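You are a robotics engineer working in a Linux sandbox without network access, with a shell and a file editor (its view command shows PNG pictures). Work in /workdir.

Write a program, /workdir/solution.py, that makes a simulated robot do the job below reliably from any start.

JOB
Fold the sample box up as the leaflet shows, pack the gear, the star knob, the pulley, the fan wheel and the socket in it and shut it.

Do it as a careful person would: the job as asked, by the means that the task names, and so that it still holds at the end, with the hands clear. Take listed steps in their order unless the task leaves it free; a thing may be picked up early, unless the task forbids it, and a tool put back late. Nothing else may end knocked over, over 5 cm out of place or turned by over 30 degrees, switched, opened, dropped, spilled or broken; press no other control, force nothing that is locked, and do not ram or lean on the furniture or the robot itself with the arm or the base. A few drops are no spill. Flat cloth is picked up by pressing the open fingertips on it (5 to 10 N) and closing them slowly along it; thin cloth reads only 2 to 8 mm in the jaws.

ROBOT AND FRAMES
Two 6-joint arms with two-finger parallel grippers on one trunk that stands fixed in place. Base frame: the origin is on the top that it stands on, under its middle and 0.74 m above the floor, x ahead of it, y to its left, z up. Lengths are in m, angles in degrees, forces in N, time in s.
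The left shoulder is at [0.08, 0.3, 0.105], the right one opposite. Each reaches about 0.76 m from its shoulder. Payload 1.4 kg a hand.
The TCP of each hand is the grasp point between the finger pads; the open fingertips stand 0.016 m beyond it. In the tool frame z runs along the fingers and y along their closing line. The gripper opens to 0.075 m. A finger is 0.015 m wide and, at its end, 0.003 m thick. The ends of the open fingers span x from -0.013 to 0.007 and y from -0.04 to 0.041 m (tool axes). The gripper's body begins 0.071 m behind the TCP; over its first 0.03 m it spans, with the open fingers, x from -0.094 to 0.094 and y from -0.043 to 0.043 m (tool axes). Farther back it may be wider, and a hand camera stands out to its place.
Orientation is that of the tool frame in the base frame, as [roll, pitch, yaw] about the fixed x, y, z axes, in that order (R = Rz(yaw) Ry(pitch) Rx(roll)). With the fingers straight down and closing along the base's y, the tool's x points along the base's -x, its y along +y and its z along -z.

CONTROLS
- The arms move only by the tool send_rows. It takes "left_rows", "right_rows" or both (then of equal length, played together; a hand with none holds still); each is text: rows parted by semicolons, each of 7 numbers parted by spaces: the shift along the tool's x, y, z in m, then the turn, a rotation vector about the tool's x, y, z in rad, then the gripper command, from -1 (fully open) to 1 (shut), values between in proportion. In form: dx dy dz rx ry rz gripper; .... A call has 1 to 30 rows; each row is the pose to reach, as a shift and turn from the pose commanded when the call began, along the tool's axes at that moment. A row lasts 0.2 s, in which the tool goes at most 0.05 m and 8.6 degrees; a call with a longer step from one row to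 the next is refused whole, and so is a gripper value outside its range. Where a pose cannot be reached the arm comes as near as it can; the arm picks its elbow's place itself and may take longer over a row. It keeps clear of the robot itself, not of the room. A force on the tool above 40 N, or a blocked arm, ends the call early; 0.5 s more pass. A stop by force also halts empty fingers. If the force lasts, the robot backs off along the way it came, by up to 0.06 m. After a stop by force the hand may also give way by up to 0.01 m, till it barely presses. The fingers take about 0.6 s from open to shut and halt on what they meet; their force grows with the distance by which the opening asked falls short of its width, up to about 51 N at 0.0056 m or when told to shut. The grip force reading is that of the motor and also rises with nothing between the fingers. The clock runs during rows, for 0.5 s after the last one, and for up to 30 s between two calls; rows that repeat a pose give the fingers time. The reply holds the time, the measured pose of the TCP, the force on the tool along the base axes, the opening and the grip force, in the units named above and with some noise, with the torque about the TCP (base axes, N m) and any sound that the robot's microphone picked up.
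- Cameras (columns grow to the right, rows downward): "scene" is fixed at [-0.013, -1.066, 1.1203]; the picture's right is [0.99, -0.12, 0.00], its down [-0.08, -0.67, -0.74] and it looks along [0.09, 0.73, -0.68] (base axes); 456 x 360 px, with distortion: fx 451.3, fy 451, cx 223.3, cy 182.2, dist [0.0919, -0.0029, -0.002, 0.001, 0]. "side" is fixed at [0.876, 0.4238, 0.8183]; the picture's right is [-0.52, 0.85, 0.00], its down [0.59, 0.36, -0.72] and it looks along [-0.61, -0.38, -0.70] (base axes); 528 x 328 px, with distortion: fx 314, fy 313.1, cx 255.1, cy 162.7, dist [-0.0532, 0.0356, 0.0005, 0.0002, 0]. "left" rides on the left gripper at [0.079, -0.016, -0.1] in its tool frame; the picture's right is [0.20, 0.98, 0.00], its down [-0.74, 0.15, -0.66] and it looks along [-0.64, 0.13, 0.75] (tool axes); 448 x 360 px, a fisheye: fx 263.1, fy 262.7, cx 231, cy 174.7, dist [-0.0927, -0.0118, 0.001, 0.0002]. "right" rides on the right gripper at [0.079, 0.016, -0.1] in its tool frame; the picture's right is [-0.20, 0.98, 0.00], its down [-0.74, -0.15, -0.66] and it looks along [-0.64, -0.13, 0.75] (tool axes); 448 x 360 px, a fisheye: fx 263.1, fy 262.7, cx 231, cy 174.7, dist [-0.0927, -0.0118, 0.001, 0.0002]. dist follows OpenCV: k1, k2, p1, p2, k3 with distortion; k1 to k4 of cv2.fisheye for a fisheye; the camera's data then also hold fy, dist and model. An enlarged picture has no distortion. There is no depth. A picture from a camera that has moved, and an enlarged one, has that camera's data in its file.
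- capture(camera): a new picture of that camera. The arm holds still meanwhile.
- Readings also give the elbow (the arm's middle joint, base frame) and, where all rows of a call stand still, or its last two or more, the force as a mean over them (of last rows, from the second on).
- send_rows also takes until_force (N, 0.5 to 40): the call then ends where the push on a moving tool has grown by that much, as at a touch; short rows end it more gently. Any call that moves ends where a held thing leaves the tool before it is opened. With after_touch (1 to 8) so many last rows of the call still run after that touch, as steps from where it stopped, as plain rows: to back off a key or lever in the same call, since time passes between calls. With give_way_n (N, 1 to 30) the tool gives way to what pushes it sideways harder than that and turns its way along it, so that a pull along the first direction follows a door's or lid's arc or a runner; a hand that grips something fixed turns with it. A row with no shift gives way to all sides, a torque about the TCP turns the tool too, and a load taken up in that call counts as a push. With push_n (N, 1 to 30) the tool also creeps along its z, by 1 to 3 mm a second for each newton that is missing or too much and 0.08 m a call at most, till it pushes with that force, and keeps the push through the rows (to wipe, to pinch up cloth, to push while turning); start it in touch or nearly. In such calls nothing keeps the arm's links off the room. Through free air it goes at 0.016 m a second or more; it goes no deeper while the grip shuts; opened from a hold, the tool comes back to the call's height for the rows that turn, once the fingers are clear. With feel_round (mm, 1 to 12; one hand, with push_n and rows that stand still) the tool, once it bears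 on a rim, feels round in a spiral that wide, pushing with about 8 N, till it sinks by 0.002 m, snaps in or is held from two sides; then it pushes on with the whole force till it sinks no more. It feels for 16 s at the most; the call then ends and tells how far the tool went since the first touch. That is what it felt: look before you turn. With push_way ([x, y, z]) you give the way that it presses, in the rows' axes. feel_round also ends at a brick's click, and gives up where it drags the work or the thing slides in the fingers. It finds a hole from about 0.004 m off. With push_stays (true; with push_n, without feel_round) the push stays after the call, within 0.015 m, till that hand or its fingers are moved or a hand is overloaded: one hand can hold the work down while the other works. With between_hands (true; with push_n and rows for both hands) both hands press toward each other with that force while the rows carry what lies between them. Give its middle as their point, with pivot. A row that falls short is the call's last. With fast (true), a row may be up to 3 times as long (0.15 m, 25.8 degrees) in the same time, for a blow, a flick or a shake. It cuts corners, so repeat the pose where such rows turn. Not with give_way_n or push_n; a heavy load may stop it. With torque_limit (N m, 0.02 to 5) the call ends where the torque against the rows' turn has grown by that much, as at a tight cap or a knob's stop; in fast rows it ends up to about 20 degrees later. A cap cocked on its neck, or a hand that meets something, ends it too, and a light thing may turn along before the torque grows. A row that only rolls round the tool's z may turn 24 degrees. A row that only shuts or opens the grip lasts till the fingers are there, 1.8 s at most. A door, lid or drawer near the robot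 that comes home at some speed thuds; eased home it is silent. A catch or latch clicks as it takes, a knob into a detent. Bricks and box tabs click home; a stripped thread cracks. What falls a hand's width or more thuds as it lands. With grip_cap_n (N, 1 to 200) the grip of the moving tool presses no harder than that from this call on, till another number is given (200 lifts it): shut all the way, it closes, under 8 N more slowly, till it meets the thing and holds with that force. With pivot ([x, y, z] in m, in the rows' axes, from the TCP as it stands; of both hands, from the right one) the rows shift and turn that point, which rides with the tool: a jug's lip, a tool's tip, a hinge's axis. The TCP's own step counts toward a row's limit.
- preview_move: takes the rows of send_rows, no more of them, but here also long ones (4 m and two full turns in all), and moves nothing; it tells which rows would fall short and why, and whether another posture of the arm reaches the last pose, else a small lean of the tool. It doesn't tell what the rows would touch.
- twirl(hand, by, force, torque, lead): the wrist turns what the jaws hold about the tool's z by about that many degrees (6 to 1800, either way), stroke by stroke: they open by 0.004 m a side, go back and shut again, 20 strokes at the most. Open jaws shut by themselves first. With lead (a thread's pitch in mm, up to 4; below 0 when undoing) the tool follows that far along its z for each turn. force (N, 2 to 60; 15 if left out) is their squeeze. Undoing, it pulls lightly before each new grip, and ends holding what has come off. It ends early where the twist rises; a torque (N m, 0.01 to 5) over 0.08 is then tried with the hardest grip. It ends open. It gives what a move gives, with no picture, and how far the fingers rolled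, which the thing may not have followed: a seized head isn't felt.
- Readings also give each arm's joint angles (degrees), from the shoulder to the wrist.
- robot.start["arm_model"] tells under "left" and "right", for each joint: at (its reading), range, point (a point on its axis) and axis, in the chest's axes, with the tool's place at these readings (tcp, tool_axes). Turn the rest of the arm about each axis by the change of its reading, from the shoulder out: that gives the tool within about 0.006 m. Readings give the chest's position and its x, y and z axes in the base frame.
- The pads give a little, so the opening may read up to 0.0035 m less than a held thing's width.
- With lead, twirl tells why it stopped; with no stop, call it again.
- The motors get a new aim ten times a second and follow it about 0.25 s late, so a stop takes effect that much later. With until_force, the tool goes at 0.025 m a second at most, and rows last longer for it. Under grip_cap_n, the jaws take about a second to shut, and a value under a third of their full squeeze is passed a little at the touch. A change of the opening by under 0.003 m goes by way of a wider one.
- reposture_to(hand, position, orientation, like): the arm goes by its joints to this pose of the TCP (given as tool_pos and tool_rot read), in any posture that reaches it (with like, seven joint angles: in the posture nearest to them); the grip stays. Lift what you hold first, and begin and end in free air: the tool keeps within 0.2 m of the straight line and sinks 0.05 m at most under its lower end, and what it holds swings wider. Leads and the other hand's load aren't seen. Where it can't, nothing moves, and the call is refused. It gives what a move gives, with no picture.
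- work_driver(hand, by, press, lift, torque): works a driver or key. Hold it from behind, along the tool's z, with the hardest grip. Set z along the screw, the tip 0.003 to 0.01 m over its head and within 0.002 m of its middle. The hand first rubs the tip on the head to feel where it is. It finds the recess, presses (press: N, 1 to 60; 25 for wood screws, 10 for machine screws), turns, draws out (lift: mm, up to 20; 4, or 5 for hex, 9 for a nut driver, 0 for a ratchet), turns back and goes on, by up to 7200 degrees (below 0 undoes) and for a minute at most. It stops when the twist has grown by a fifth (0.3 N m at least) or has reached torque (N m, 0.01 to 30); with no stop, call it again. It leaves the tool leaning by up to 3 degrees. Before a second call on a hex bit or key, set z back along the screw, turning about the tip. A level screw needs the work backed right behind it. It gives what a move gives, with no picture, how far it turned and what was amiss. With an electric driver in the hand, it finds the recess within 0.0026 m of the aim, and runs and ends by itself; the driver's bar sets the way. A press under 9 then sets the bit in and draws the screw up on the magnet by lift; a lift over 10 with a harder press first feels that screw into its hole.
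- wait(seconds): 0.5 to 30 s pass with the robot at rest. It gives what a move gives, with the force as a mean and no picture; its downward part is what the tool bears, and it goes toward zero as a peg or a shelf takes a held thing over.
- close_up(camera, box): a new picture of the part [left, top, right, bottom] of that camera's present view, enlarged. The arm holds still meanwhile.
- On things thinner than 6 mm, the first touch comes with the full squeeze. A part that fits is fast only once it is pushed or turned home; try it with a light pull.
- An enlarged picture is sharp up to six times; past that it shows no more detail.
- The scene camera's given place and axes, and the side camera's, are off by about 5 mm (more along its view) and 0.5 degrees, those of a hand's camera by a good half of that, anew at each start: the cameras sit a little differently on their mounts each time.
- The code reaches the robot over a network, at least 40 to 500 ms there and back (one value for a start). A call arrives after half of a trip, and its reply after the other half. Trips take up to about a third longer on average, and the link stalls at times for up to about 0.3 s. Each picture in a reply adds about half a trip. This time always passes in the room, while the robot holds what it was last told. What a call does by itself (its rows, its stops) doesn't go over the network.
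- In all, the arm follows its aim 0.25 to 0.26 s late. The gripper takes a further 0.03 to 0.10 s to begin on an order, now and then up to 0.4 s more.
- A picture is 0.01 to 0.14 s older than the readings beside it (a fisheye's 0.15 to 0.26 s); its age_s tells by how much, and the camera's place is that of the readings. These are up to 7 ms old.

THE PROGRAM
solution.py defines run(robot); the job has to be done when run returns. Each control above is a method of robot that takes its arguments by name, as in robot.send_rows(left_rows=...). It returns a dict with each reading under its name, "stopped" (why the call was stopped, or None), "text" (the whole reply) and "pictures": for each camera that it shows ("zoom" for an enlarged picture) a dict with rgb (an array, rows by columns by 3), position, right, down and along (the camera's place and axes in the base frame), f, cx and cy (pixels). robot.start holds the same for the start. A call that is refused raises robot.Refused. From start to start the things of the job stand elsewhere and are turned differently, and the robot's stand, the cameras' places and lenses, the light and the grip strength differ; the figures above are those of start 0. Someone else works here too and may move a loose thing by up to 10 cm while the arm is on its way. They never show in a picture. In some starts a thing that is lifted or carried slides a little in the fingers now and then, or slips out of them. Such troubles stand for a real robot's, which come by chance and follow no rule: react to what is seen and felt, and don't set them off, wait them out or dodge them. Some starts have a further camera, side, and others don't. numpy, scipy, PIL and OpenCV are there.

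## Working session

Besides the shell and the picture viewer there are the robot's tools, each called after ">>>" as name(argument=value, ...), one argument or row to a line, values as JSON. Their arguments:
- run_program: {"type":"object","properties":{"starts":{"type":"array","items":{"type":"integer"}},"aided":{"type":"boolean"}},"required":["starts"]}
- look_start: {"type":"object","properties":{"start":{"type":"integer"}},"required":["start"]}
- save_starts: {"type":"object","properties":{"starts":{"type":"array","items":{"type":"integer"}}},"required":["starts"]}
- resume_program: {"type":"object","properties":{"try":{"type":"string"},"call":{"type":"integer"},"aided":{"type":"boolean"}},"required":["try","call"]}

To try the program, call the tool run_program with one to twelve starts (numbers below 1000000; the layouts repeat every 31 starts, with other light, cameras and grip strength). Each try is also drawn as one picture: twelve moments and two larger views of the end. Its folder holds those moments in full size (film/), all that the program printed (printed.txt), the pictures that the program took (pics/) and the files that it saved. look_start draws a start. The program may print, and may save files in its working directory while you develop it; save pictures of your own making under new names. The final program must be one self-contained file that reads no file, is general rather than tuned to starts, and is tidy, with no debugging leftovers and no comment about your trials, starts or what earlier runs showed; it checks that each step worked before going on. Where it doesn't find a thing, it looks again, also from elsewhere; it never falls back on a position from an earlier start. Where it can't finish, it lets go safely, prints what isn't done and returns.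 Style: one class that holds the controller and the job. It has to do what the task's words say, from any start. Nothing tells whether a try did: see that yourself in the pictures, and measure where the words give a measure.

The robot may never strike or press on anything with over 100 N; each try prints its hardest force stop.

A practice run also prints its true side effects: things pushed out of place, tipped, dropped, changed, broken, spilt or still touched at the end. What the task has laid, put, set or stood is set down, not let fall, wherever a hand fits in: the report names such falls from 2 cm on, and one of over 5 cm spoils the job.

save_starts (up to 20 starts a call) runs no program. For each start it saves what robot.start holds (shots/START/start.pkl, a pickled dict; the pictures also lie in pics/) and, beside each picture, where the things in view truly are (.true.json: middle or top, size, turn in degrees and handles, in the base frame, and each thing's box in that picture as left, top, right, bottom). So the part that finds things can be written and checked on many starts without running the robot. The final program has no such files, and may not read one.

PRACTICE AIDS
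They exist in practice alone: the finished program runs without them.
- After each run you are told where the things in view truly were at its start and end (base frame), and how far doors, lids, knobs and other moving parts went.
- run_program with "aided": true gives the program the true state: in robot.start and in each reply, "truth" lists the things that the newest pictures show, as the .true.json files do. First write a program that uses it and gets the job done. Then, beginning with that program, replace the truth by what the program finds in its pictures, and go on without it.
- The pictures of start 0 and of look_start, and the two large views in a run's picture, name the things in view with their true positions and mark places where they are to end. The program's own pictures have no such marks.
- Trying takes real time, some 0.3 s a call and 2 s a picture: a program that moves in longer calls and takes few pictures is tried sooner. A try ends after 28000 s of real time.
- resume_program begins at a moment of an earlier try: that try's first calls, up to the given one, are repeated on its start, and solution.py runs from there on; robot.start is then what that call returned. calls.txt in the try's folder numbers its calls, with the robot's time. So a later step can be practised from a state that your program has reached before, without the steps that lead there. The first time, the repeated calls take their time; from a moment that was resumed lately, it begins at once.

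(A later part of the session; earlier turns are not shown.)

View /tmp/a.png

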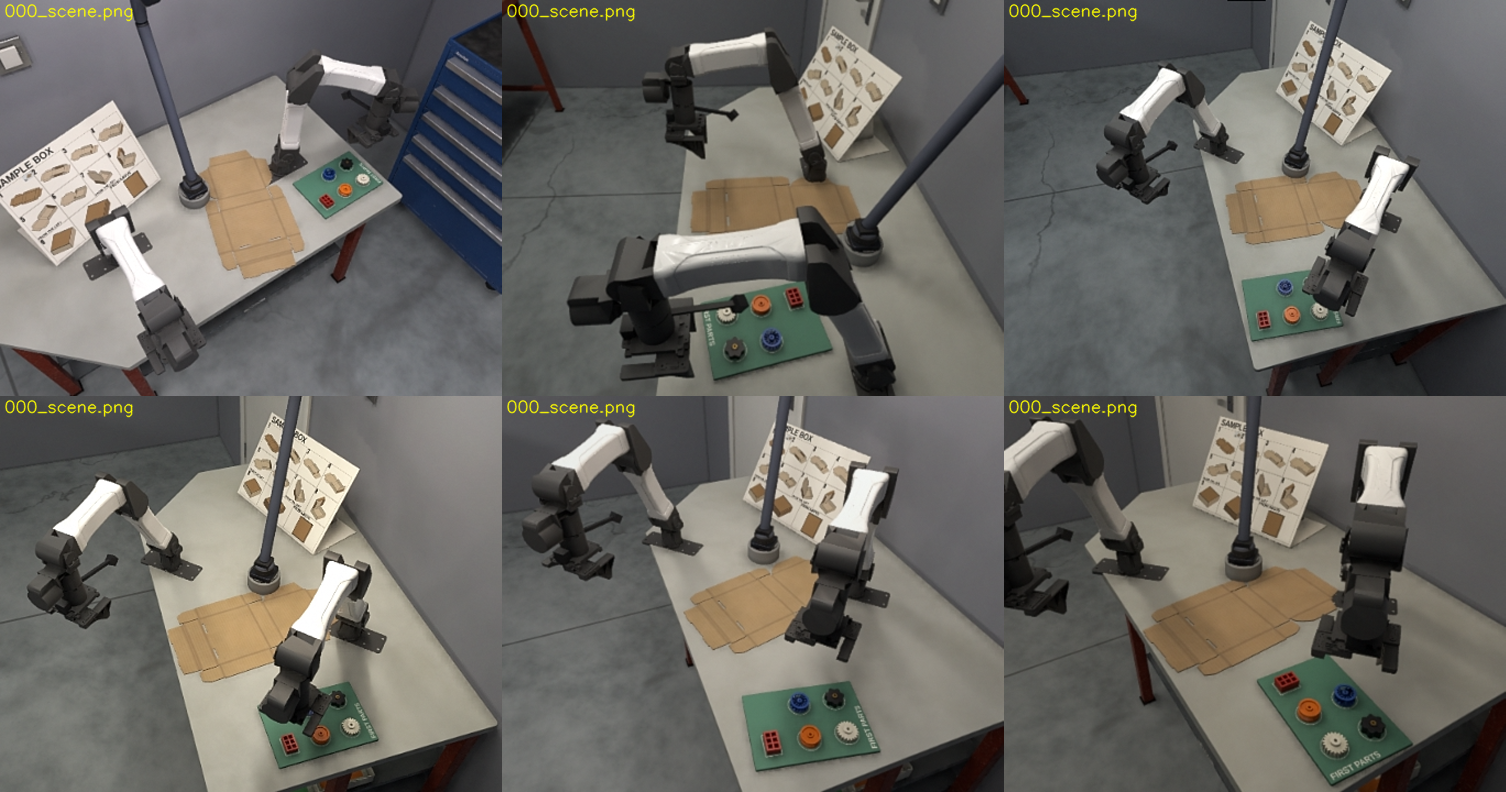

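```bash
cd /workdir; wc -l src/*.py; cat src/a_geo.py
```

```text
  348 src/a_geo.py
  326 src/b_see.py
  367 src/c_ctl.py
  201 src/d_look.py
  373 src/e_fold.py
   83 src/f_pack.py
  164 src/g_job.py
 1862 total
"""Fold a roll-end mailer box, pack five parts in it and shut it.

Lengths are in mm, angles in degrees (joint angles in rad), forces in N. A hand's pose is that of its
fingertips. The box frame lies under the middle of the box's floor, with y toward the lid and z up.
"""
import re
from collections import namedtuple
from copy import copy
from itertools import product

import cv2
import numpy as np
from scipy.ndimage import gaussian_filter, map_coordinates, maximum_filter
from scipy.optimize import least_squares
from scipy.spatial.distance import cdist

X, Y, Z = np.eye(3)


# ---------------------------------------------------------------- poses

def unit(v):
    v = np.asarray(v, float)
    return v / np.linalg.norm(v, axis=-1, keepdims=True)


def cross(a, b):
    return np.array([a[1] * b[2] - a[2] * b[1], a[2] * b[0] - a[0] * b[2], a[0] * b[1] - a[1] * b[0]], float)


def sin(degrees):
    return np.sin(np.radians(degrees))


def cos(degrees):
    return np.cos(np.radians(degrees))


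def heading(degrees):
    return np.array([cos(degrees), sin(degrees), 0.0])


def bearing(v):
    return np.degrees(np.arctan2(v[1], v[0]))


def leaning(toward, lean):
    """The direction that leans from straight down toward a bearing."""
    return heading(toward) * sin(lean) - Z * cos(lean)


def spin(axis, radians):
    """Rotation matrices about coordinate axis 0, 1 or 2."""
    i, j = (axis + 1) % 3, (axis + 2) % 3
    R = np.zeros(np.shape(radians) + (3, 3))
    R[..., axis, axis] = 1
    R[..., i, i] = R[..., j, j] = np.cos(radians)
    R[..., j, i] = np.sin(radians)
    R[..., i, j] = -R[..., j, i]
    return R


def from_rotvec(v):
    return cv2.Rodrigues(np.array(v, float))[0]


def to_rotvec(R):
    return cv2.Rodrigues(np.array(R, float))[0].ravel()


def pose(R=np.eye(3), p=(0, 0, 0)):
    T = np.zeros(np.shape(R)[:-2] + (4, 4))
    T[..., :3, :3], T[..., :3, 3], T[..., 3, 3] = R, p, 1
    return T


def flat_pose(x, y, yaw):
    return pose(spin(2, np.radians(yaw)), (x, y, 0))


def nudge(v):
    """The pose made of a shift and a rotation vector."""
    return pose(from_rotvec(v[3:]), v[:3])


def tool(p, z=-Z, x=X):
    """A hand's pose: fingertips at p, fingers along z, the camera's side toward x."""
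    z = unit(z)
    x = unit(x - z * (x @ z))
    return pose(np.array([x, cross(z, x), z]).T, p)


def ray(angle):
    """A direction in the box's long section: 0 is toward its front, 90 is up."""
    return Z * sin(angle) - Y * cos(angle)


def shifted(T, d):
    return pose(T[:3, :3], T[:3, 3] + d)


def apply(T, points):
    return np.asarray(points, float) @ T[:3, :3].T + T[:3, 3]


def blend(A, B, t):
    return pose(A[:3, :3] @ from_rotvec(t * to_rotvec(A[:3, :3].T @ B[:3, :3])), A[:3, 3] + t * (B[:3, 3] - A[:3, 3]))


def apart(A, B):
    """Distance and angle between two poses."""
    return np.linalg.norm(A[:3, 3] - B[:3, 3]), np.degrees(np.linalg.norm(to_rotvec(A[:3, :3].T @ B[:3, :3])))


inv = np.linalg.inv


# ---------------------------------------------------------------- the arms

Arm = namedtuple('Arm', 'sign foot offsets')

HANDS = ('left', 'right')
OTHER = {'left': 'right', 'right': 'left'}
SIGN = {'left': 1, 'right': -1}
FOOT = {hand: np.array([60.0, 300.0 * sign, 0.0]) for hand, sign in SIGN.items()}
NOMINAL = {hand: Arm(sign, pose(p=FOOT[hand]), np.zeros(6)) for hand, sign in SIGN.items()}
FOOT_TILT = np.array([0, 0, 0, 0, np.radians(-0.85), 0])
LIMITS = np.radians([[-148, 173], [-38, 118], [26, 175], [-88, 88], [2, 178], [-118, 118]])
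STIFFNESS = np.array([100, 270, 270, 20, 20, 15]) * 1000.0
SHOULDER = np.array([20, 0, 105.2])
UPPER_ARM, FOREARM, BEND, WRIST_LINK = 264.0, np.hypot(245, 60), np.arctan2(60, 245), 74.0
WRIST = np.array([-44.1, 0, -182.3])
FLIP = np.diag([-1.0, 1, -1])
TIP_TO_TCP = pose(p=(0, 0, -16))
OPEN = 75.0


def ball_row(link, first, last, count):
    return [(link, *ball) for ball in np.linspace(first, last, count)]


# Balls (link, x, y, z, radius) that cover upper arm, forearm, wrist and hand, without the fingers.
BALLS = np.array(
    ball_row(0, (0, 0, 0, 45), (264, 0, 0, 45), 2) + ball_row(0, (50, 0, 0, 33), (215, 0, 0, 33), 5)
    + ball_row(1, (50, 0, 60, 44), (245, 0, 60, 46), 2) + ball_row(1, (90, 0, 60, 36), (210, 0, 60, 36), 4)
    + ball_row(1, (50, 0, 12, 41), (130, 0, 32, 41), 3)
    + [(2, 0, 0, 0, 42), (2, 42, 0, 0, 38), (2, 70, 0, 0, 41), (2, 42, 0, 42, 30)]
    + ball_row(3, (-44, 0, -150, 33), (-44, 0, -105, 33), 3) + [(3, -85, 0, -105, 20)]
    + [(3, x, y, -85, 18) for x in (-82, -56, -30, -6) for y in (-32, 0, 32)]
    + ball_row(3, (5, 0, -122, 9), (60, 0, -122, 9), 5) + [(3, 82, 0, -120, 22)])
RADII = BALLS[:, 4]
POST = np.array([(42 if z < 110 else 28) * heading(a) + z * Z for a in range(-90, 91, 60) for z in range(10, 300, 32)])
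FIXED_BALLS = np.array([(0, 0, z, 45 if z < 50 else 22) for z in range(10, 800, 22)]
                       + [(*FOOT[hand][:2], z, 48) for hand in HANDS for z in (25, 65)])
FINGER_BALLS = np.array([(0, 1, -5, 8), (-5, 2, -16, 13), (-13, 4, -31, 20), (-20, 8, -52, 26), (-55, 12, -66, 22), (-12, 22, -80, 24)])
FINGER_OUTLINE = np.array([(-35.1, 0, -39), (-6.8, 0, 0), (6.5, 0, 0), (6.5, 2, 0), (7, 6.9, -30)])
FINGER_CORNERS = np.array([(x, y * side, z) for x, y, z in ((6, 2, 0), (-6, 2, 0), (7, 6.5, -30), (-34, 3, -30)) for side in (1, -1)])


def link_poses(arm, q):
    """Poses of upper arm, forearm, wrist and fingertips for the motors' angles q (..., 6)."""
    q1, q2, q3, q4, q5, q6 = np.moveaxis(q + arm.offsets, -1, 0)
    swing = arm.foot[:3, :3] @ spin(2, -arm.sign * q1)

    def along(pitch, length):
        return (swing @ spin(1, pitch))[..., 2] * length

    shoulder = arm.foot[:3, 3] + swing @ SHOULDER
    elbow = shoulder + along(q2, UPPER_ARM)
    wrist = elbow + along(q2 + q3 - BEND, FOREARM) + along(q2 + q3 + q4, WRIST_LINK)
    pitched = swing @ spin(1, q2 + q3 + q4 - np.pi)
    R = pitched @ spin(0, arm.sign * (q5 - np.pi / 2)) @ spin(2, arm.sign * q6) @ FLIP
    return np.stack([pose(swing @ spin(1, q2 - np.pi / 2), shoulder), pose(swing @ spin(1, q2 + q3 - np.pi / 2), elbow),
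                     pose(pitched, wrist), pose(R, wrist - R @ WRIST)], -3)


def forward(arm, q):
    return link_poses(arm, q)[..., 3, :, :]


def inverse(arm, T):
    """The motors' angles for fingertip poses T (..., 4, 4); out of reach, the elbow is straighter than its limit."""
    T = inv(arm.foot) @ T
    x, y, z = np.moveaxis(T[..., :3, :3] @ WRIST + T[..., :3, 3], -1, 0)
    swing = np.arctan2(y, x)
    M = spin(2, -swing) @ T[..., :3, :3] @ FLIP
    pitch = (np.arctan2(M[..., 0, 2], M[..., 2, 2]) + 1.4 * np.pi) % (2 * np.pi) - 0.4 * np.pi
    out = np.hypot(x, y) - WRIST_LINK * np.sin(pitch) - SHOULDER[0]
    up = z - WRIST_LINK * np.cos(pitch) - SHOULDER[2]
    stretch = (out ** 2 + up ** 2 - UPPER_ARM ** 2 - FOREARM ** 2) / (2 * UPPER_ARM * FOREARM)
    elbow = np.arccos(np.clip(stretch, -1, 1))
    q2 = np.arctan2(out, up) - np.arctan2(FOREARM * np.sin(elbow), UPPER_ARM + FOREARM * np.cos(elbow))
    q3 = elbow + BEND
    return np.stack([-arm.sign * swing, q2, q3, pitch - q2 - q3,
                     np.pi / 2 - arm.sign * np.arcsin(np.clip(M[..., 1, 2], -1, 1)),
                     arm.sign * np.arctan2(M[..., 1, 0], M[..., 1, 1])], -1) - arm.offsets


def joint_room(q):
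    return np.minimum(q - LIMITS[:, 0], LIMITS[:, 1] - q).min(-1)


def give(arm, q, force):
    """How far the soft joints give when the fingertips exert this force."""
    tips = forward(arm, q + np.vstack([np.zeros(6), 1e-4 * np.eye(6)]))[:, :3, 3]
    return (tips[1:] - tips[0]) @ force / 1e-4 / STIFFNESS


def ball_centres(arm, q):
    links = link_poses(arm, q)[..., BALLS[:, 0].astype(int), :3, :]
    return (links[..., :3] @ BALLS[:, 1:4, None])[..., 0] + links[..., 3]


def bulk(arm, q):
    """An arm's balls, both where they truly are and where the robot's own guard takes them to be: (..., 2, balls, 3)."""
    return np.stack([ball_centres(model, q) for model in (arm, NOMINAL[HANDS[arm.sign < 0]])], -3)


def bulk_gap(many, others):
    """Least gap between each bulk in many and all the bulks in others."""
    gaps = []
    for mine, theirs in zip(np.moveaxis(many, -3, 0), np.moveaxis(others, -3, 0)):
        theirs = theirs.reshape(-1, 3)
        distance = cdist(mine.reshape(-1, 3), theirs) - np.tile(RADII, len(theirs) // len(RADII))
        gaps.append((distance.min(1).reshape(mine.shape[:-1]) - RADII).min(-1))
    return np.minimum(*gaps)


def own_gap(balls):
    """Least gap between an arm's hand and its upper arm, for each set of balls."""
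    hand, upper = BALLS[:, 0] == 3, BALLS[:, 0] == 0
    distance = np.linalg.norm(balls[:, hand, None] - balls[:, None, upper], axis=-1)
    return (distance - RADII[hand, None] - RADII[upper]).min((1, 2))


def hand_gap(T, width, points):
    """Least gap between the points and the fingers and palm, for each pose in T (n, 4, 4)."""
    x, y, z = np.moveaxis((points - T[:, None, :3, 3]) @ T[:, :3, :3], -1, 0)
    half = np.reshape(width, (-1, 1)) / 2
    y = np.abs(y) - half
    finger = [z, -z - 75, x - 7, (-x - np.interp(-z, [0, 50, 68], [7, 55, 97])) * 0.74,
              y - np.interp(-z, [0, 28, 50, 72], [2.5, 6.5, 17, 27]), -y - 9 * (half < 2)]
    palm = [z + 70, -z - 112, x - 9, -x - 100, y - np.maximum(30, 47 - half)]
    return np.minimum(np.max(finger, 0), np.max(palm, 0)).min(-1)


# ---------------------------------------------------------------- the box

CARD = 3.0
Panel = namedtuple('Panel', 'parent hinge out outline')


def panel(parent, hinge, out, outline, side=0):
    """A panel in the flat blank. With side -1 or 1 it is a left or right one, else outline is its right half."""
    if not side:
        outline = outline + [(-x, y) for x, y in outline[::-1]]
    mirror = np.array([side or 1, 1, 1])
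    outline = np.array([(x, y, CARD / 2) for x, y in outline])[::side or 1]
    return Panel(parent, mirror * (*hinge, CARD / 2), mirror * (*out, 0.0), mirror * outline)


PANELS = {
    'floor': panel(None, (0, 76.5), (0, -1), [(86.5, -76.5), (86.5, 76.5)]),
    'front wall': panel('floor', (0, -76.5), (0, -1), [(86.5, -121.7), (86.5, -76.5)]),
    'wall top': panel('front wall', (0, -121.7), (0, -1), [(83.5, -128.4), (83.5, -121.7)]),
    'inner wall': panel('wall top', (0, -128.4), (0, -1),
                        [(33, -170.5), (34, -173.5), (65, -173.5), (66, -170.5), (81.5, -170.5), (83.5, -128.4)]),
    'back wall': panel('floor', (0, 76.5), (0, 1), [(86.5, 76.5), (86.5, 121.6)]),
    'lid': panel('back wall', (0, 121.6), (0, 1), [(82, 121.6), (82, 264.5)]),
    'lid flap': panel('lid', (0, 264.5), (0, 1), [(78, 264.5), (65, 300.5)]),
}
for _name, _side in (('left', -1), ('right', 1)):
    PANELS[f'{_name} side'] = panel(
        'floor', (86.5, 0), (1, 0), [(86.5, -73.2), (132, -73.2), (132, 73.2), (86.5, 73.2)], _side)
    PANELS[f'{_name} front ear'] = panel(
        f'{_name} side', (110, -73.2), (0, -1),
        [(89.5, -73.2), (90, -131), (120, -131), (130.5, -112.5), (130.5, -73.2)], _side)
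    PANELS[f'{_name} back ear'] = panel(
        f'{_name} side', (110, 73.2), (0, 1),
        [(130.5, 73.2), (130, 106.5), (119.5, 124.7), (89.5, 124.7), (89.5, 73.2)], _side)
    PANELS[f'{_name} lid wing'] = panel(
        'lid', (82, 204), (1, 0),
        [(82, 127), (92, 129.5), (101, 137), (110, 149.5), (118.5, 166.5), (118.5, 242), (82, 256.5)], _side)

FLAT = dict.fromkeys(PANELS, 0.0)
TRAY = ['left side', 'right side', 'left front ear', 'right front ear', 'front wall', 'wall top', 'inner wall']
LIFTED = 12

# Where each part goes in the box.
SPOTS = {'gear': (-46, 33), 'star knob': (46, 33), 'pulley': (-46, -29), 'fan wheel': (46, -29), 'socket': (0, 2)}
PART_HEIGHT, BOARD_HEIGHT = 18.0, 8.0


def panel_poses(folds):
    """How each panel has moved from its place in the flat blank. The floor's angle is its tilt about its rear edge."""
    poses = {}
    for name, p in PANELS.items():
        R = from_rotvec(cross(p.out, Z) * np.radians(folds[name]))
        poses[name] = poses.get(p.parent, np.eye(4)) @ pose(R, p.hinge - R @ p.hinge)
    return poses


def reach_of(name):
    """How far a panel extends from its crease."""
    p = PANELS[name]
    return ((p.outline - p.hinge) @ p.out).max()


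def family(name):
    """A panel and all that hang on it."""
    return [name] + [n for child, p in PANELS.items() if p.parent == name for n in family(child)]


def dots_on(outline):
    """Points all over a panel."""
    rim = [np.linspace(a, b, int(np.linalg.norm(b - a) / 9) + 1, endpoint=False)
           for a, b in zip(outline, np.roll(outline, -1, 0))]
    (x0, y0, _), (x1, y1, _) = outline.min(0), outline.max(0)
    inside = [(x, y, CARD / 2) for x, y in product(np.arange(x0, x1, 16), np.arange(y0, y1, 16))
              if cv2.pointPolygonTest(outline[:, :2].astype(np.float32), (x, y), True) > 5]
    return np.vstack(rim + inside)


DOTS = {name: dots_on(p.outline) for name, p in PANELS.items()}


def lid_folds(back, lid, flap):
    return {'back wall': back, 'lid': lid, 'lid flap': flap}


def clears_front(folds):
    """Whether the lid flap ends above the front wall or inside it."""
    _, y, z = apply(panel_poses({**FLAT, **folds})['lid flap'], (0, 300.5, CARD / 2))
    return z > 46 or y > -69


AJAR = [folds for lid, flap in product(range(56, 96, 3), range(15, 112, 8)) if clears_front(folds := lid_folds(87, lid, flap))]


def crease_moment(name, angle):
    """The moment (N mm) with which a crease resists being folded this far for the first time."""
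    stiffness = 68 if name.endswith('ear') else 210 if name.endswith('wing') else 130 if name.endswith('flap') else 250
    return stiffness * np.radians(0.4 * angle + 7)


def sprung_back(angle):
    """Where a panel comes to rest after it was folded this far."""
    return 0.62 * (angle - 12)
```

```bash
cd /workdir; cat src/c_ctl.py
```

```text
# ---------------------------------------------------------------- the controller and the job

Way = namedtuple('Way', 'pose width force', defaults=(0.0, np.zeros(3)))
Option = namedtuple('Option', 'cost hand ways choice')
Rated = namedtuple('Rated', 'merit option bulk')
Plan = namedtuple('Plan', 'merit work hold result mishaps', defaults=((),))
Task = namedtuple('Task', 'what step done')

HOVER = 70.0
CARRY_GRIP = 22
WORK_MIDDLE = np.array([300.0, -10, 0])
DETOURS = np.random.default_rng(0).normal(0, 0.35, (240, 6))


def moved(way, d):
    return way._replace(pose=shifted(way.pose, d))


def astride(rear_tip, lean, width, force, side, slant, along):
    """A way with the jaws closing in the box's long section, given by the fingertip nearer to the lid."""
    fingers, slant = leaning(90, lean), slant * np.interp(abs(lean), [0, 40], [0.5, 1])
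    middle = rear_tip - leaning(90, lean + 90) * width / 2 - fingers * 6 * abs(sin(slant)) + X * along
    return Way(tool(middle, fingers * cos(slant) + X * sin(slant), side * X), width, force)


class Trouble(Exception):
    """A step could not be done."""


class BoxPacker:
    def __init__(self, robot):
        self.robot = robot
        self.reading = robot.start
        self.arms = dict(NOMINAL)
        self.first_postures = {hand: self.joints(hand) for hand in HANDS}
        self.commanded = {hand: self.read_pose(hand) for hand in HANDS}
        self.aim = {hand: Way(self.read_pose(hand), self.width(hand)) for hand in HANDS}
        self.holder = None
        self.box = np.eye(4)
        self.folds = dict(FLAT)
        self.outward, self.edge = X, np.inf
        self.board = None
        self.parts = {}
        self.load = None
        self.clicks = 0
        self.locked = set()
        self.whim = 0.0
        self.dice = np.random.default_rng(0)
        self.lenses = robot.start['pictures']
        self.greys = {camera: grey_of(picture['rgb']) for camera, picture in self.lenses.items()}
        self.fixed = [camera for camera in self.lenses if camera not in HANDS]
        self.mounts = {camera: camera_pose(picture) for camera, picture in self.lenses.items()}
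        self.mounts.update({hand: inv(self.read_pose(hand)) @ self.mounts[hand] for hand in HANDS})

    # ------------------------------------------------------------ readings

    def read_pose(self, hand):
        roll, pitch, yaw = np.radians(self.reading[f'{hand}_tool_rot'])
        R = spin(2, yaw) @ spin(1, pitch) @ spin(0, roll)
        return pose(R, np.multiply(self.reading[f'{hand}_tool_pos'], 1000)) @ inv(TIP_TO_TCP)

    def joints(self, hand):
        return inverse(NOMINAL[hand], self.read_pose(hand))

    def bulk(self, hand):
        return bulk(self.arms[hand], self.joints(hand))

    def tip(self, hand):
        """Where the fingertips truly are, in the box frame."""
        return inv(self.box) @ forward(self.arms[hand], self.joints(hand))

    def width(self, hand):
        return self.reading[f'{hand}_width'] * 1000

    def call(self, control, **arguments):
        reply = getattr(self.robot, control)(**arguments)
        if 'left_tool_pos' in reply:
            self.reading = reply
        self.clicks += str(reply.get('heard')).count('click')
        return reply

    # ------------------------------------------------------------ moving

    def send(self, hand, rows, **options):
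        """Plays rows of (joint angles, width). A stop leaves both hands commanded to where they stand."""
        while rows:
            start = inverse(NOMINAL[hand], self.commanded[hand])
            length, angle = apart(self.commanded[hand] @ TIP_TO_TCP, forward(NOMINAL[hand], rows[0][0]) @ TIP_TO_TCP)
            if length > 48 or angle > 8.3:
                rows = [(q, rows[0][1]) for q in np.linspace(start, rows[0][0], int(max(length / 20, angle / 4)) + 2)[1:-1]] + rows
            origin, text = inv(self.commanded[hand] @ TIP_TO_TCP), []
            for q, width in rows[:30]:
                goal = forward(NOMINAL[hand], q)
                step = origin @ goal @ TIP_TO_TCP
                numbers = [*step[:3, 3] / 1000, *to_rotvec(step[:3, :3]), np.clip(1 - 2 * width / OPEN, -1, 1)]
                text.append(' '.join(f'{n:.6f}' for n in numbers))
            reply = self.call('send_rows', **{f'{hand}_rows': ';'.join(text)}, **options)
            stop, short = reply['stopped'] or '', any(key.startswith(f'{hand} hand out of reach') for key in reply)
            self.commanded[hand] = self.read_pose(hand) if stop or short else goal
            if stop:
                self.commanded[OTHER[hand]] = self.read_pose(OTHER[hand])
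                if self.aim[OTHER[hand]].force.any():
                    self.follow(OTHER[hand], [self.aimed(OTHER[hand])])
            if 'left the tool' in stop and not self.load and not short:
                rows = rows[int((re.findall(r'row (\d+)', stop) or [30])[0]) - 1:]
            elif stop or short:
                self.aim[hand] = Way(forward(self.arms[hand], self.joints(hand)), width)
                if 'until_force' in options:
                    return
                raise Trouble(f'the {hand} arm was stopped: {stop or "out of reach"}')
            else:
                rows = rows[30:]

    def follow(self, hand, ways, speed=20, turn=6.5, dwell=1, **options):
        """Takes the fingertips straight from way to way (box frame), aiming past by what the joints give."""
        rows, last = [], self.aim[hand]
        for way in ways:
            way = Way(self.box @ way.pose, way.width, self.box[:3, :3] @ way.force)
            length, angle = apart(last.pose @ TIP_TO_TCP, way.pose @ TIP_TO_TCP)
            count = int(max(length / speed, angle / turn, np.linalg.norm(way.force - last.force) / 3)) + 1
            for t in np.arange(1, count + 1) / count:
                q = inverse(self.arms[hand], blend(last.pose, way.pose, t))
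                q = q + give(self.arms[hand], q, last.force + t * (way.force - last.force))
                if joint_room(q) < -0.02:
                    raise Trouble(f'the {hand} arm cannot reach')
                rows.append((q, last.width + t * (way.width - last.width)))
            last = way
        self.aim[hand] = last
        self.send(hand, rows + rows[-1:] * dwell, **options)

    def aimed(self, hand):
        """The way that a hand was last sent to, in the box frame."""
        aim = self.aim[hand]
        return Way(inv(self.box) @ aim.pose, aim.width, aim.force @ self.box[:3, :3])

    def trim(self, hand, most=4.0):
        """Pushes harder or less hard, by a few newtons at most, till the fingertips are where they were sent."""
        way = self.aimed(hand)
        push, q = unit(way.force), self.joints(hand)
        gives = (inv(self.box) @ forward(self.arms[hand], q + give(self.arms[hand], q, self.box[:3, :3] @ push)) - self.tip(hand))[:3, 3] @ push
        extra = 0.0
        for _ in range(3):
            lag = (way.pose - self.tip(hand))[:3, 3] @ push
            if abs(lag) < 1.2 or abs(extra) >= most:
                break
            extra = np.clip(extra + lag / gives, -most, most)
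            self.follow(hand, [way._replace(force=way.force + extra * push)])
        return 1 + extra / np.linalg.norm(way.force)

    def grip(self, hand, width, force=200, dwell=3):
        self.aim[hand] = self.aim[hand]._replace(width=width)
        self.follow(hand, [self.aimed(hand)], dwell=dwell, grip_cap_n=force)

    def obstacles(self, without=(), folds=None, move=np.eye(4)):
        """Points on the card that stands off the table, on the parts and on the robot's post, in the base frame."""
        poses = panel_poses({**self.folds, **(folds or {})})
        points = np.vstack([apply(self.box @ move @ poses[name], DOTS[name]) for name in PANELS if name not in without])
        tops = [part.place + 18 * heading(a) + PART_HEIGHT * Z for name, part in self.parts.items()
                if name not in without and name != self.load for a in range(0, 360, 45)]
        return np.vstack([points[points[:, 2] > 6], *tops, POST])

    def comfort(self, hand, q, width, points):
        """For each posture in q (n, 6): 1 if it has room all round, below 0 if it is impossible."""
        balls = ball_centres(self.arms[hand], q)
        low = balls[..., 2] - RADII
        hands, width = forward(self.arms[hand], q), np.broadcast_to(width, len(q))
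        post = np.c_[np.hypot(balls[..., 0], balls[..., 1]) - RADII - np.where(low < 120, 55, 30),
                     np.hypot(hands[:, 0, 3], hands[:, 1, 3]) - width / 2 - 65]
        table = np.maximum(low, balls @ self.outward - RADII - self.edge)[:, BALLS[:, 0] > 0]
        score = np.min([(joint_room(q) - 0.03) / 0.15, post.min(1) / 25, table.min(1) / 15,
                        (own_gap(balls) - 28) / 25], 0)
        open_ones = np.flatnonzero(score > 0)
        for some in np.array_split(open_ones, len(open_ones) // 100 + 1) if len(open_ones) else ():
            fingers = hand_gap(hands[some], width[some], points) - CARD / 2
            arm = (cdist(balls[some].reshape(-1, 3), points).min(1).reshape(len(some), -1) - RADII).min(1)
            score[some] = np.min([score[some], fingers / 8, arm / 15], 0)
        return np.minimum(score, 1)

    def leg(self, hand, start, goal, width):
        """Joint angles along a free way between two postures, straight or over one more posture, or None."""
        points, others = self.obstacles(), self.bulk(OTHER[hand])
        detours = sorted(product((0, -20, 20), (0, -12, -25, -40), (0, -15, -30, 15), (0, -25), (0,), (0,)), key=np.linalg.norm)
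        vias = [(start + goal) / 2 + np.radians(detour) for detour in detours]
        vias += [start + t * (goal - start) + detour for t, detour in zip(np.arange(len(DETOURS)) % 9 / 8, DETOURS)]
        best, best_score = None, 0
        for via in vias:
            q = np.vstack([np.linspace(start, via, 9), np.linspace(via, goal, 9)[1:]])
            score = self.comfort(hand, q, width, points)
            tips = forward(self.arms[hand], q)[:, :3, 3]
            if self.load:
                score = np.minimum(score, (cdist(tips + 12 * Z, points).min(1) - 24) / 12)
            score = np.min([score, (bulk_gap(bulk(self.arms[hand], q), others) - 6) / 25, (tips[:, 2] - 12 - width / 5) / 30], 0)
            ends = np.clip(np.interp(range(17), [0, 4, 12, 16], [score[0], 1, 1, score[-1]]), 0.01, 1)
            score = ((score + 0.01 - np.minimum(score[[0, -1]].min(), 0)) / ends).min()
            if score > best_score:
                best, best_score = (start, via, goal), score
            if score > 0.7:
                break
        return best

    def route(self, hand, goal, width):
        """Like leg, from where the arm is and if need be by way of its parking place."""
        start, hub = inverse(self.arms[hand], np.array([self.aim[hand].pose, shifted(self.parking(hand), 50 * Z)]))
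        width = max(width, self.width(hand))
        if direct := self.leg(hand, start, goal, width):
            return direct
        first, second = self.leg(hand, start, hub, width), self.leg(hand, hub, goal, width)
        return first and second and first + second[1:]

    def travel(self, hand, goal, width):
        """Swings the arm by its joints to a fingertip pose (base frame), clear of everything known."""
        distance, angle = apart(self.commanded[hand], self.read_pose(hand))
        if distance > 9 or angle > 2.5:
            self.note(f'RESYNC {distance} {angle}')
            self.commanded[hand] = self.read_pose(hand)
            self.aim[hand] = self.aim[hand]._replace(pose=self.box @ self.tip(hand))
        stops = self.route(hand, inverse(self.arms[hand], goal), width)
        if stops is None:
            raise Trouble(f'no free way for the {hand} arm')
        rows = []
        for a, b in zip(stops, stops[1:]):
            path = forward(self.arms[hand], np.linspace(a, b, 13)) @ TIP_TO_TCP
            steps = np.array([apart(A, B) for A, B in zip(path, path[1:])])
            rows += [(q, width) for q in np.linspace(a, b, int(12 * (steps / (44, 7.8)).max()) + 2)[1:]]
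        self.aim[hand] = Way(goal, width)
        self.send(hand, rows + rows[-1:], grip_cap_n=CARRY_GRIP if self.load else 200)

    def parking(self, hand):
        return tool((330, 370 * SIGN[hand], 140), leaning(15 * SIGN[hand], 20), -X)

    def park(self, hand):
        if hand == self.holder:
            self.let_go()
        if apart(self.aim[hand].pose, self.parking(hand))[0] > 5:
            self.travel(hand, self.parking(hand), 0)

    # ------------------------------------------------------------ choosing hands and postures

    def rate(self, options, scenes):
        """The possible options, best first. scenes gives the obstacles for each way; the last one serves for the rest."""
        rated = []
        for hand in HANDS:
            own = [option for option in options if option.hand == hand]
            if not own:
                continue
            q = inverse(self.arms[hand], self.box @ np.array([[way.pose for way in option.ways] for option in own]))
            score = np.where(joint_room(q).min(1) > 0, 1.0, -1.0)
            for k in range(q.shape[1]):
                left = np.flatnonzero(score > 0)
                widths = [own[i].ways[k].width for i in left]
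                score[left] = np.minimum(score[left], self.comfort(hand, q[left, k], widths, scenes[min(k, len(scenes) - 1)]))
            merit = score - [option.cost for option in own] + self.whim * self.dice.uniform(-1, 1, len(own))
            rated += [Rated(merit[i], own[i], bulk(self.arms[hand], q[i])) for i in np.flatnonzero(score > 0)]
        return sorted(rated, key=lambda r: -r.merit)

    def paired(self, work, partners, result):
        """The plan with the best pair of a rated way to work and a rated posture of the other arm."""
        best, best_merit = None, -np.inf
        for worker in work[:60]:
            free = [p for p in partners if p.option.hand != worker.option.hand][:150]
            if not free or worker.merit + free[0].merit <= best_merit:
                continue
            gaps = bulk_gap(np.array([p.bulk for p in free]), worker.bulk).min(1)
            for partner, gap in zip(free, gaps):
                merit = worker.merit + partner.merit - max(0, 35 - gap) / 20
                if gap > 10 and merit > best_merit:
                    best, best_merit = Plan(min(worker.merit, partner.merit + 0.2), worker.option, partner.option, result), merit
        if best is None:
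            raise Trouble('no posture was found for the arms')
        return best

    def clear_away(self, hand, option):
        """Parks a hand if it is near where the other one is going to be."""
        arm = self.arms[option.hand]
        postures = inverse(arm, self.box @ np.array([way.pose for way in option.ways]))
        if bulk_gap(bulk(arm, postures), self.bulk(hand)).min() < 45:
            self.park(hand)

    def approach(self, hand, way):
        """Travels to a way (box frame); the other arm makes room unless it holds the box."""
        goal = self.box @ way.pose
        if self.holder != OTHER[hand] and self.route(hand, inverse(self.arms[hand], goal), way.width) is None:
            self.park(OTHER[hand])
        self.travel(hand, goal, way.width)

    def alone(self, options, scenes, result):
        """The plan with the best of the options for one hand."""
        rated = self.rate(options, scenes)
        if not rated:
            raise Trouble('no posture was found for the arm')
        return Plan(rated[0].merit, rated[0].option, None, result)

    def with_holder(self, options, scenes, result, spots, stages, leans=(15, 30), towards=(180, 135, 225, 90, 270)):
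        """Like alone, but the other hand presses on one of the spots, clear of the folds in stages."""
        holds = []
        for (rank, spot), hand in product(enumerate(spots), HANDS):
            home = bearing(apply(inv(self.box), FOOT[hand])[:2] - spot)
            slants = [(0, 0)] + list(product(towards, leans))
            for (toward, lean), roll in product(slants, (0, 50, -50, 95, -95)):
                down = tool((*spot, CARD), leaning(home + toward, lean), heading(home + roll))
                ways = [Way(shifted(down, HOVER * Z)), Way(down, 0, -18 * Z)]
                holds.append(Option(rank / 30 + lean / 150 + abs(roll) / 2000, hand, ways, (toward, lean, roll)))
        if self.holder and np.hypot(*(self.tip(self.holder)[:2, 3] - spots).T).min() < 25:
            holds.append(Option(-0.3, self.holder, [self.aimed(self.holder)] * 2, 'stay'))
        points = np.vstack([self.obstacles(folds=folds) for folds in [{}] + stages])
        return self.paired(self.rate(options, scenes), self.rate(holds, [self.obstacles(), points]), result)

    def take_up(self, plan):
        """Sets the holding hand down and brings the working hand to its first way, checking that the box has stayed."""
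        work, hold, planned = plan.work, plan.hold, self.box

        def arrive(option):
            self.approach(option.hand, option.ways[0])
            self.look()
            if np.abs(apply(inv(planned) @ self.box, PANELS['floor'].outline) - PANELS['floor'].outline).max() > 14:
                raise Trouble('the box has been moved')

        if hold is None:
            self.let_go()
            self.clear_away(OTHER[work.hand], work)
        elif hold.choice != 'stay':
            self.let_go()
            self.clear_away(work.hand, hold)
            arrive(hold)
            down = hold.ways[1]
            self.holder = hold.hand
            self.follow(hold.hand, [Way(shifted(down.pose, height * Z)) for height in (6, 5, 0)] + [down])
        arrive(work)

    def let_go(self):
        """Lifts the hand that holds the box down."""
        if self.holder:
            hand, self.holder = self.holder, None
            down = self.aimed(hand).pose
            self.follow(hand, [Way(down), Way(shifted(down, HOVER * Z))], dwell=0)

    def lift_out(self, hand):
        """Takes a hand out of the work, from wherever it is."""
        if hand == self.holder:
            self.let_go()
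        here, width = self.tip(hand), min(OPEN, self.width(hand) + 10) * (self.width(hand) > 1)
        if here[2, 3] > 60 and hand_gap((self.box @ here)[None], width, self.obstacles())[0] > 10:
            return
        for back in (35, 15, 0):
            out = here @ pose(p=-back * Z)
            up = shifted(out, max(10, HOVER - out[2, 3]) * Z)
            if joint_room(inverse(self.arms[hand], self.box @ np.array([out, up]))).min() > 0:
                self.aim[hand] = self.aim[hand]._replace(width=width)
                self.follow(hand, [Way(T, width) for T in (here, here, out, up)], speed=12)
                return

    def with_both(self, action):
        """Does something with each hand, the holding one last. One that is hindered tries again after the other."""
        waiting = sorted(HANDS, key=lambda hand: hand == self.holder)
        for _ in range(4):
            if waiting:
                hand = waiting.pop(0)
                try:
                    action(hand)
                except Trouble:
                    waiting.append(hand)

    def back_off(self):
        self.with_both(self.lift_out)
        self.load = None
```

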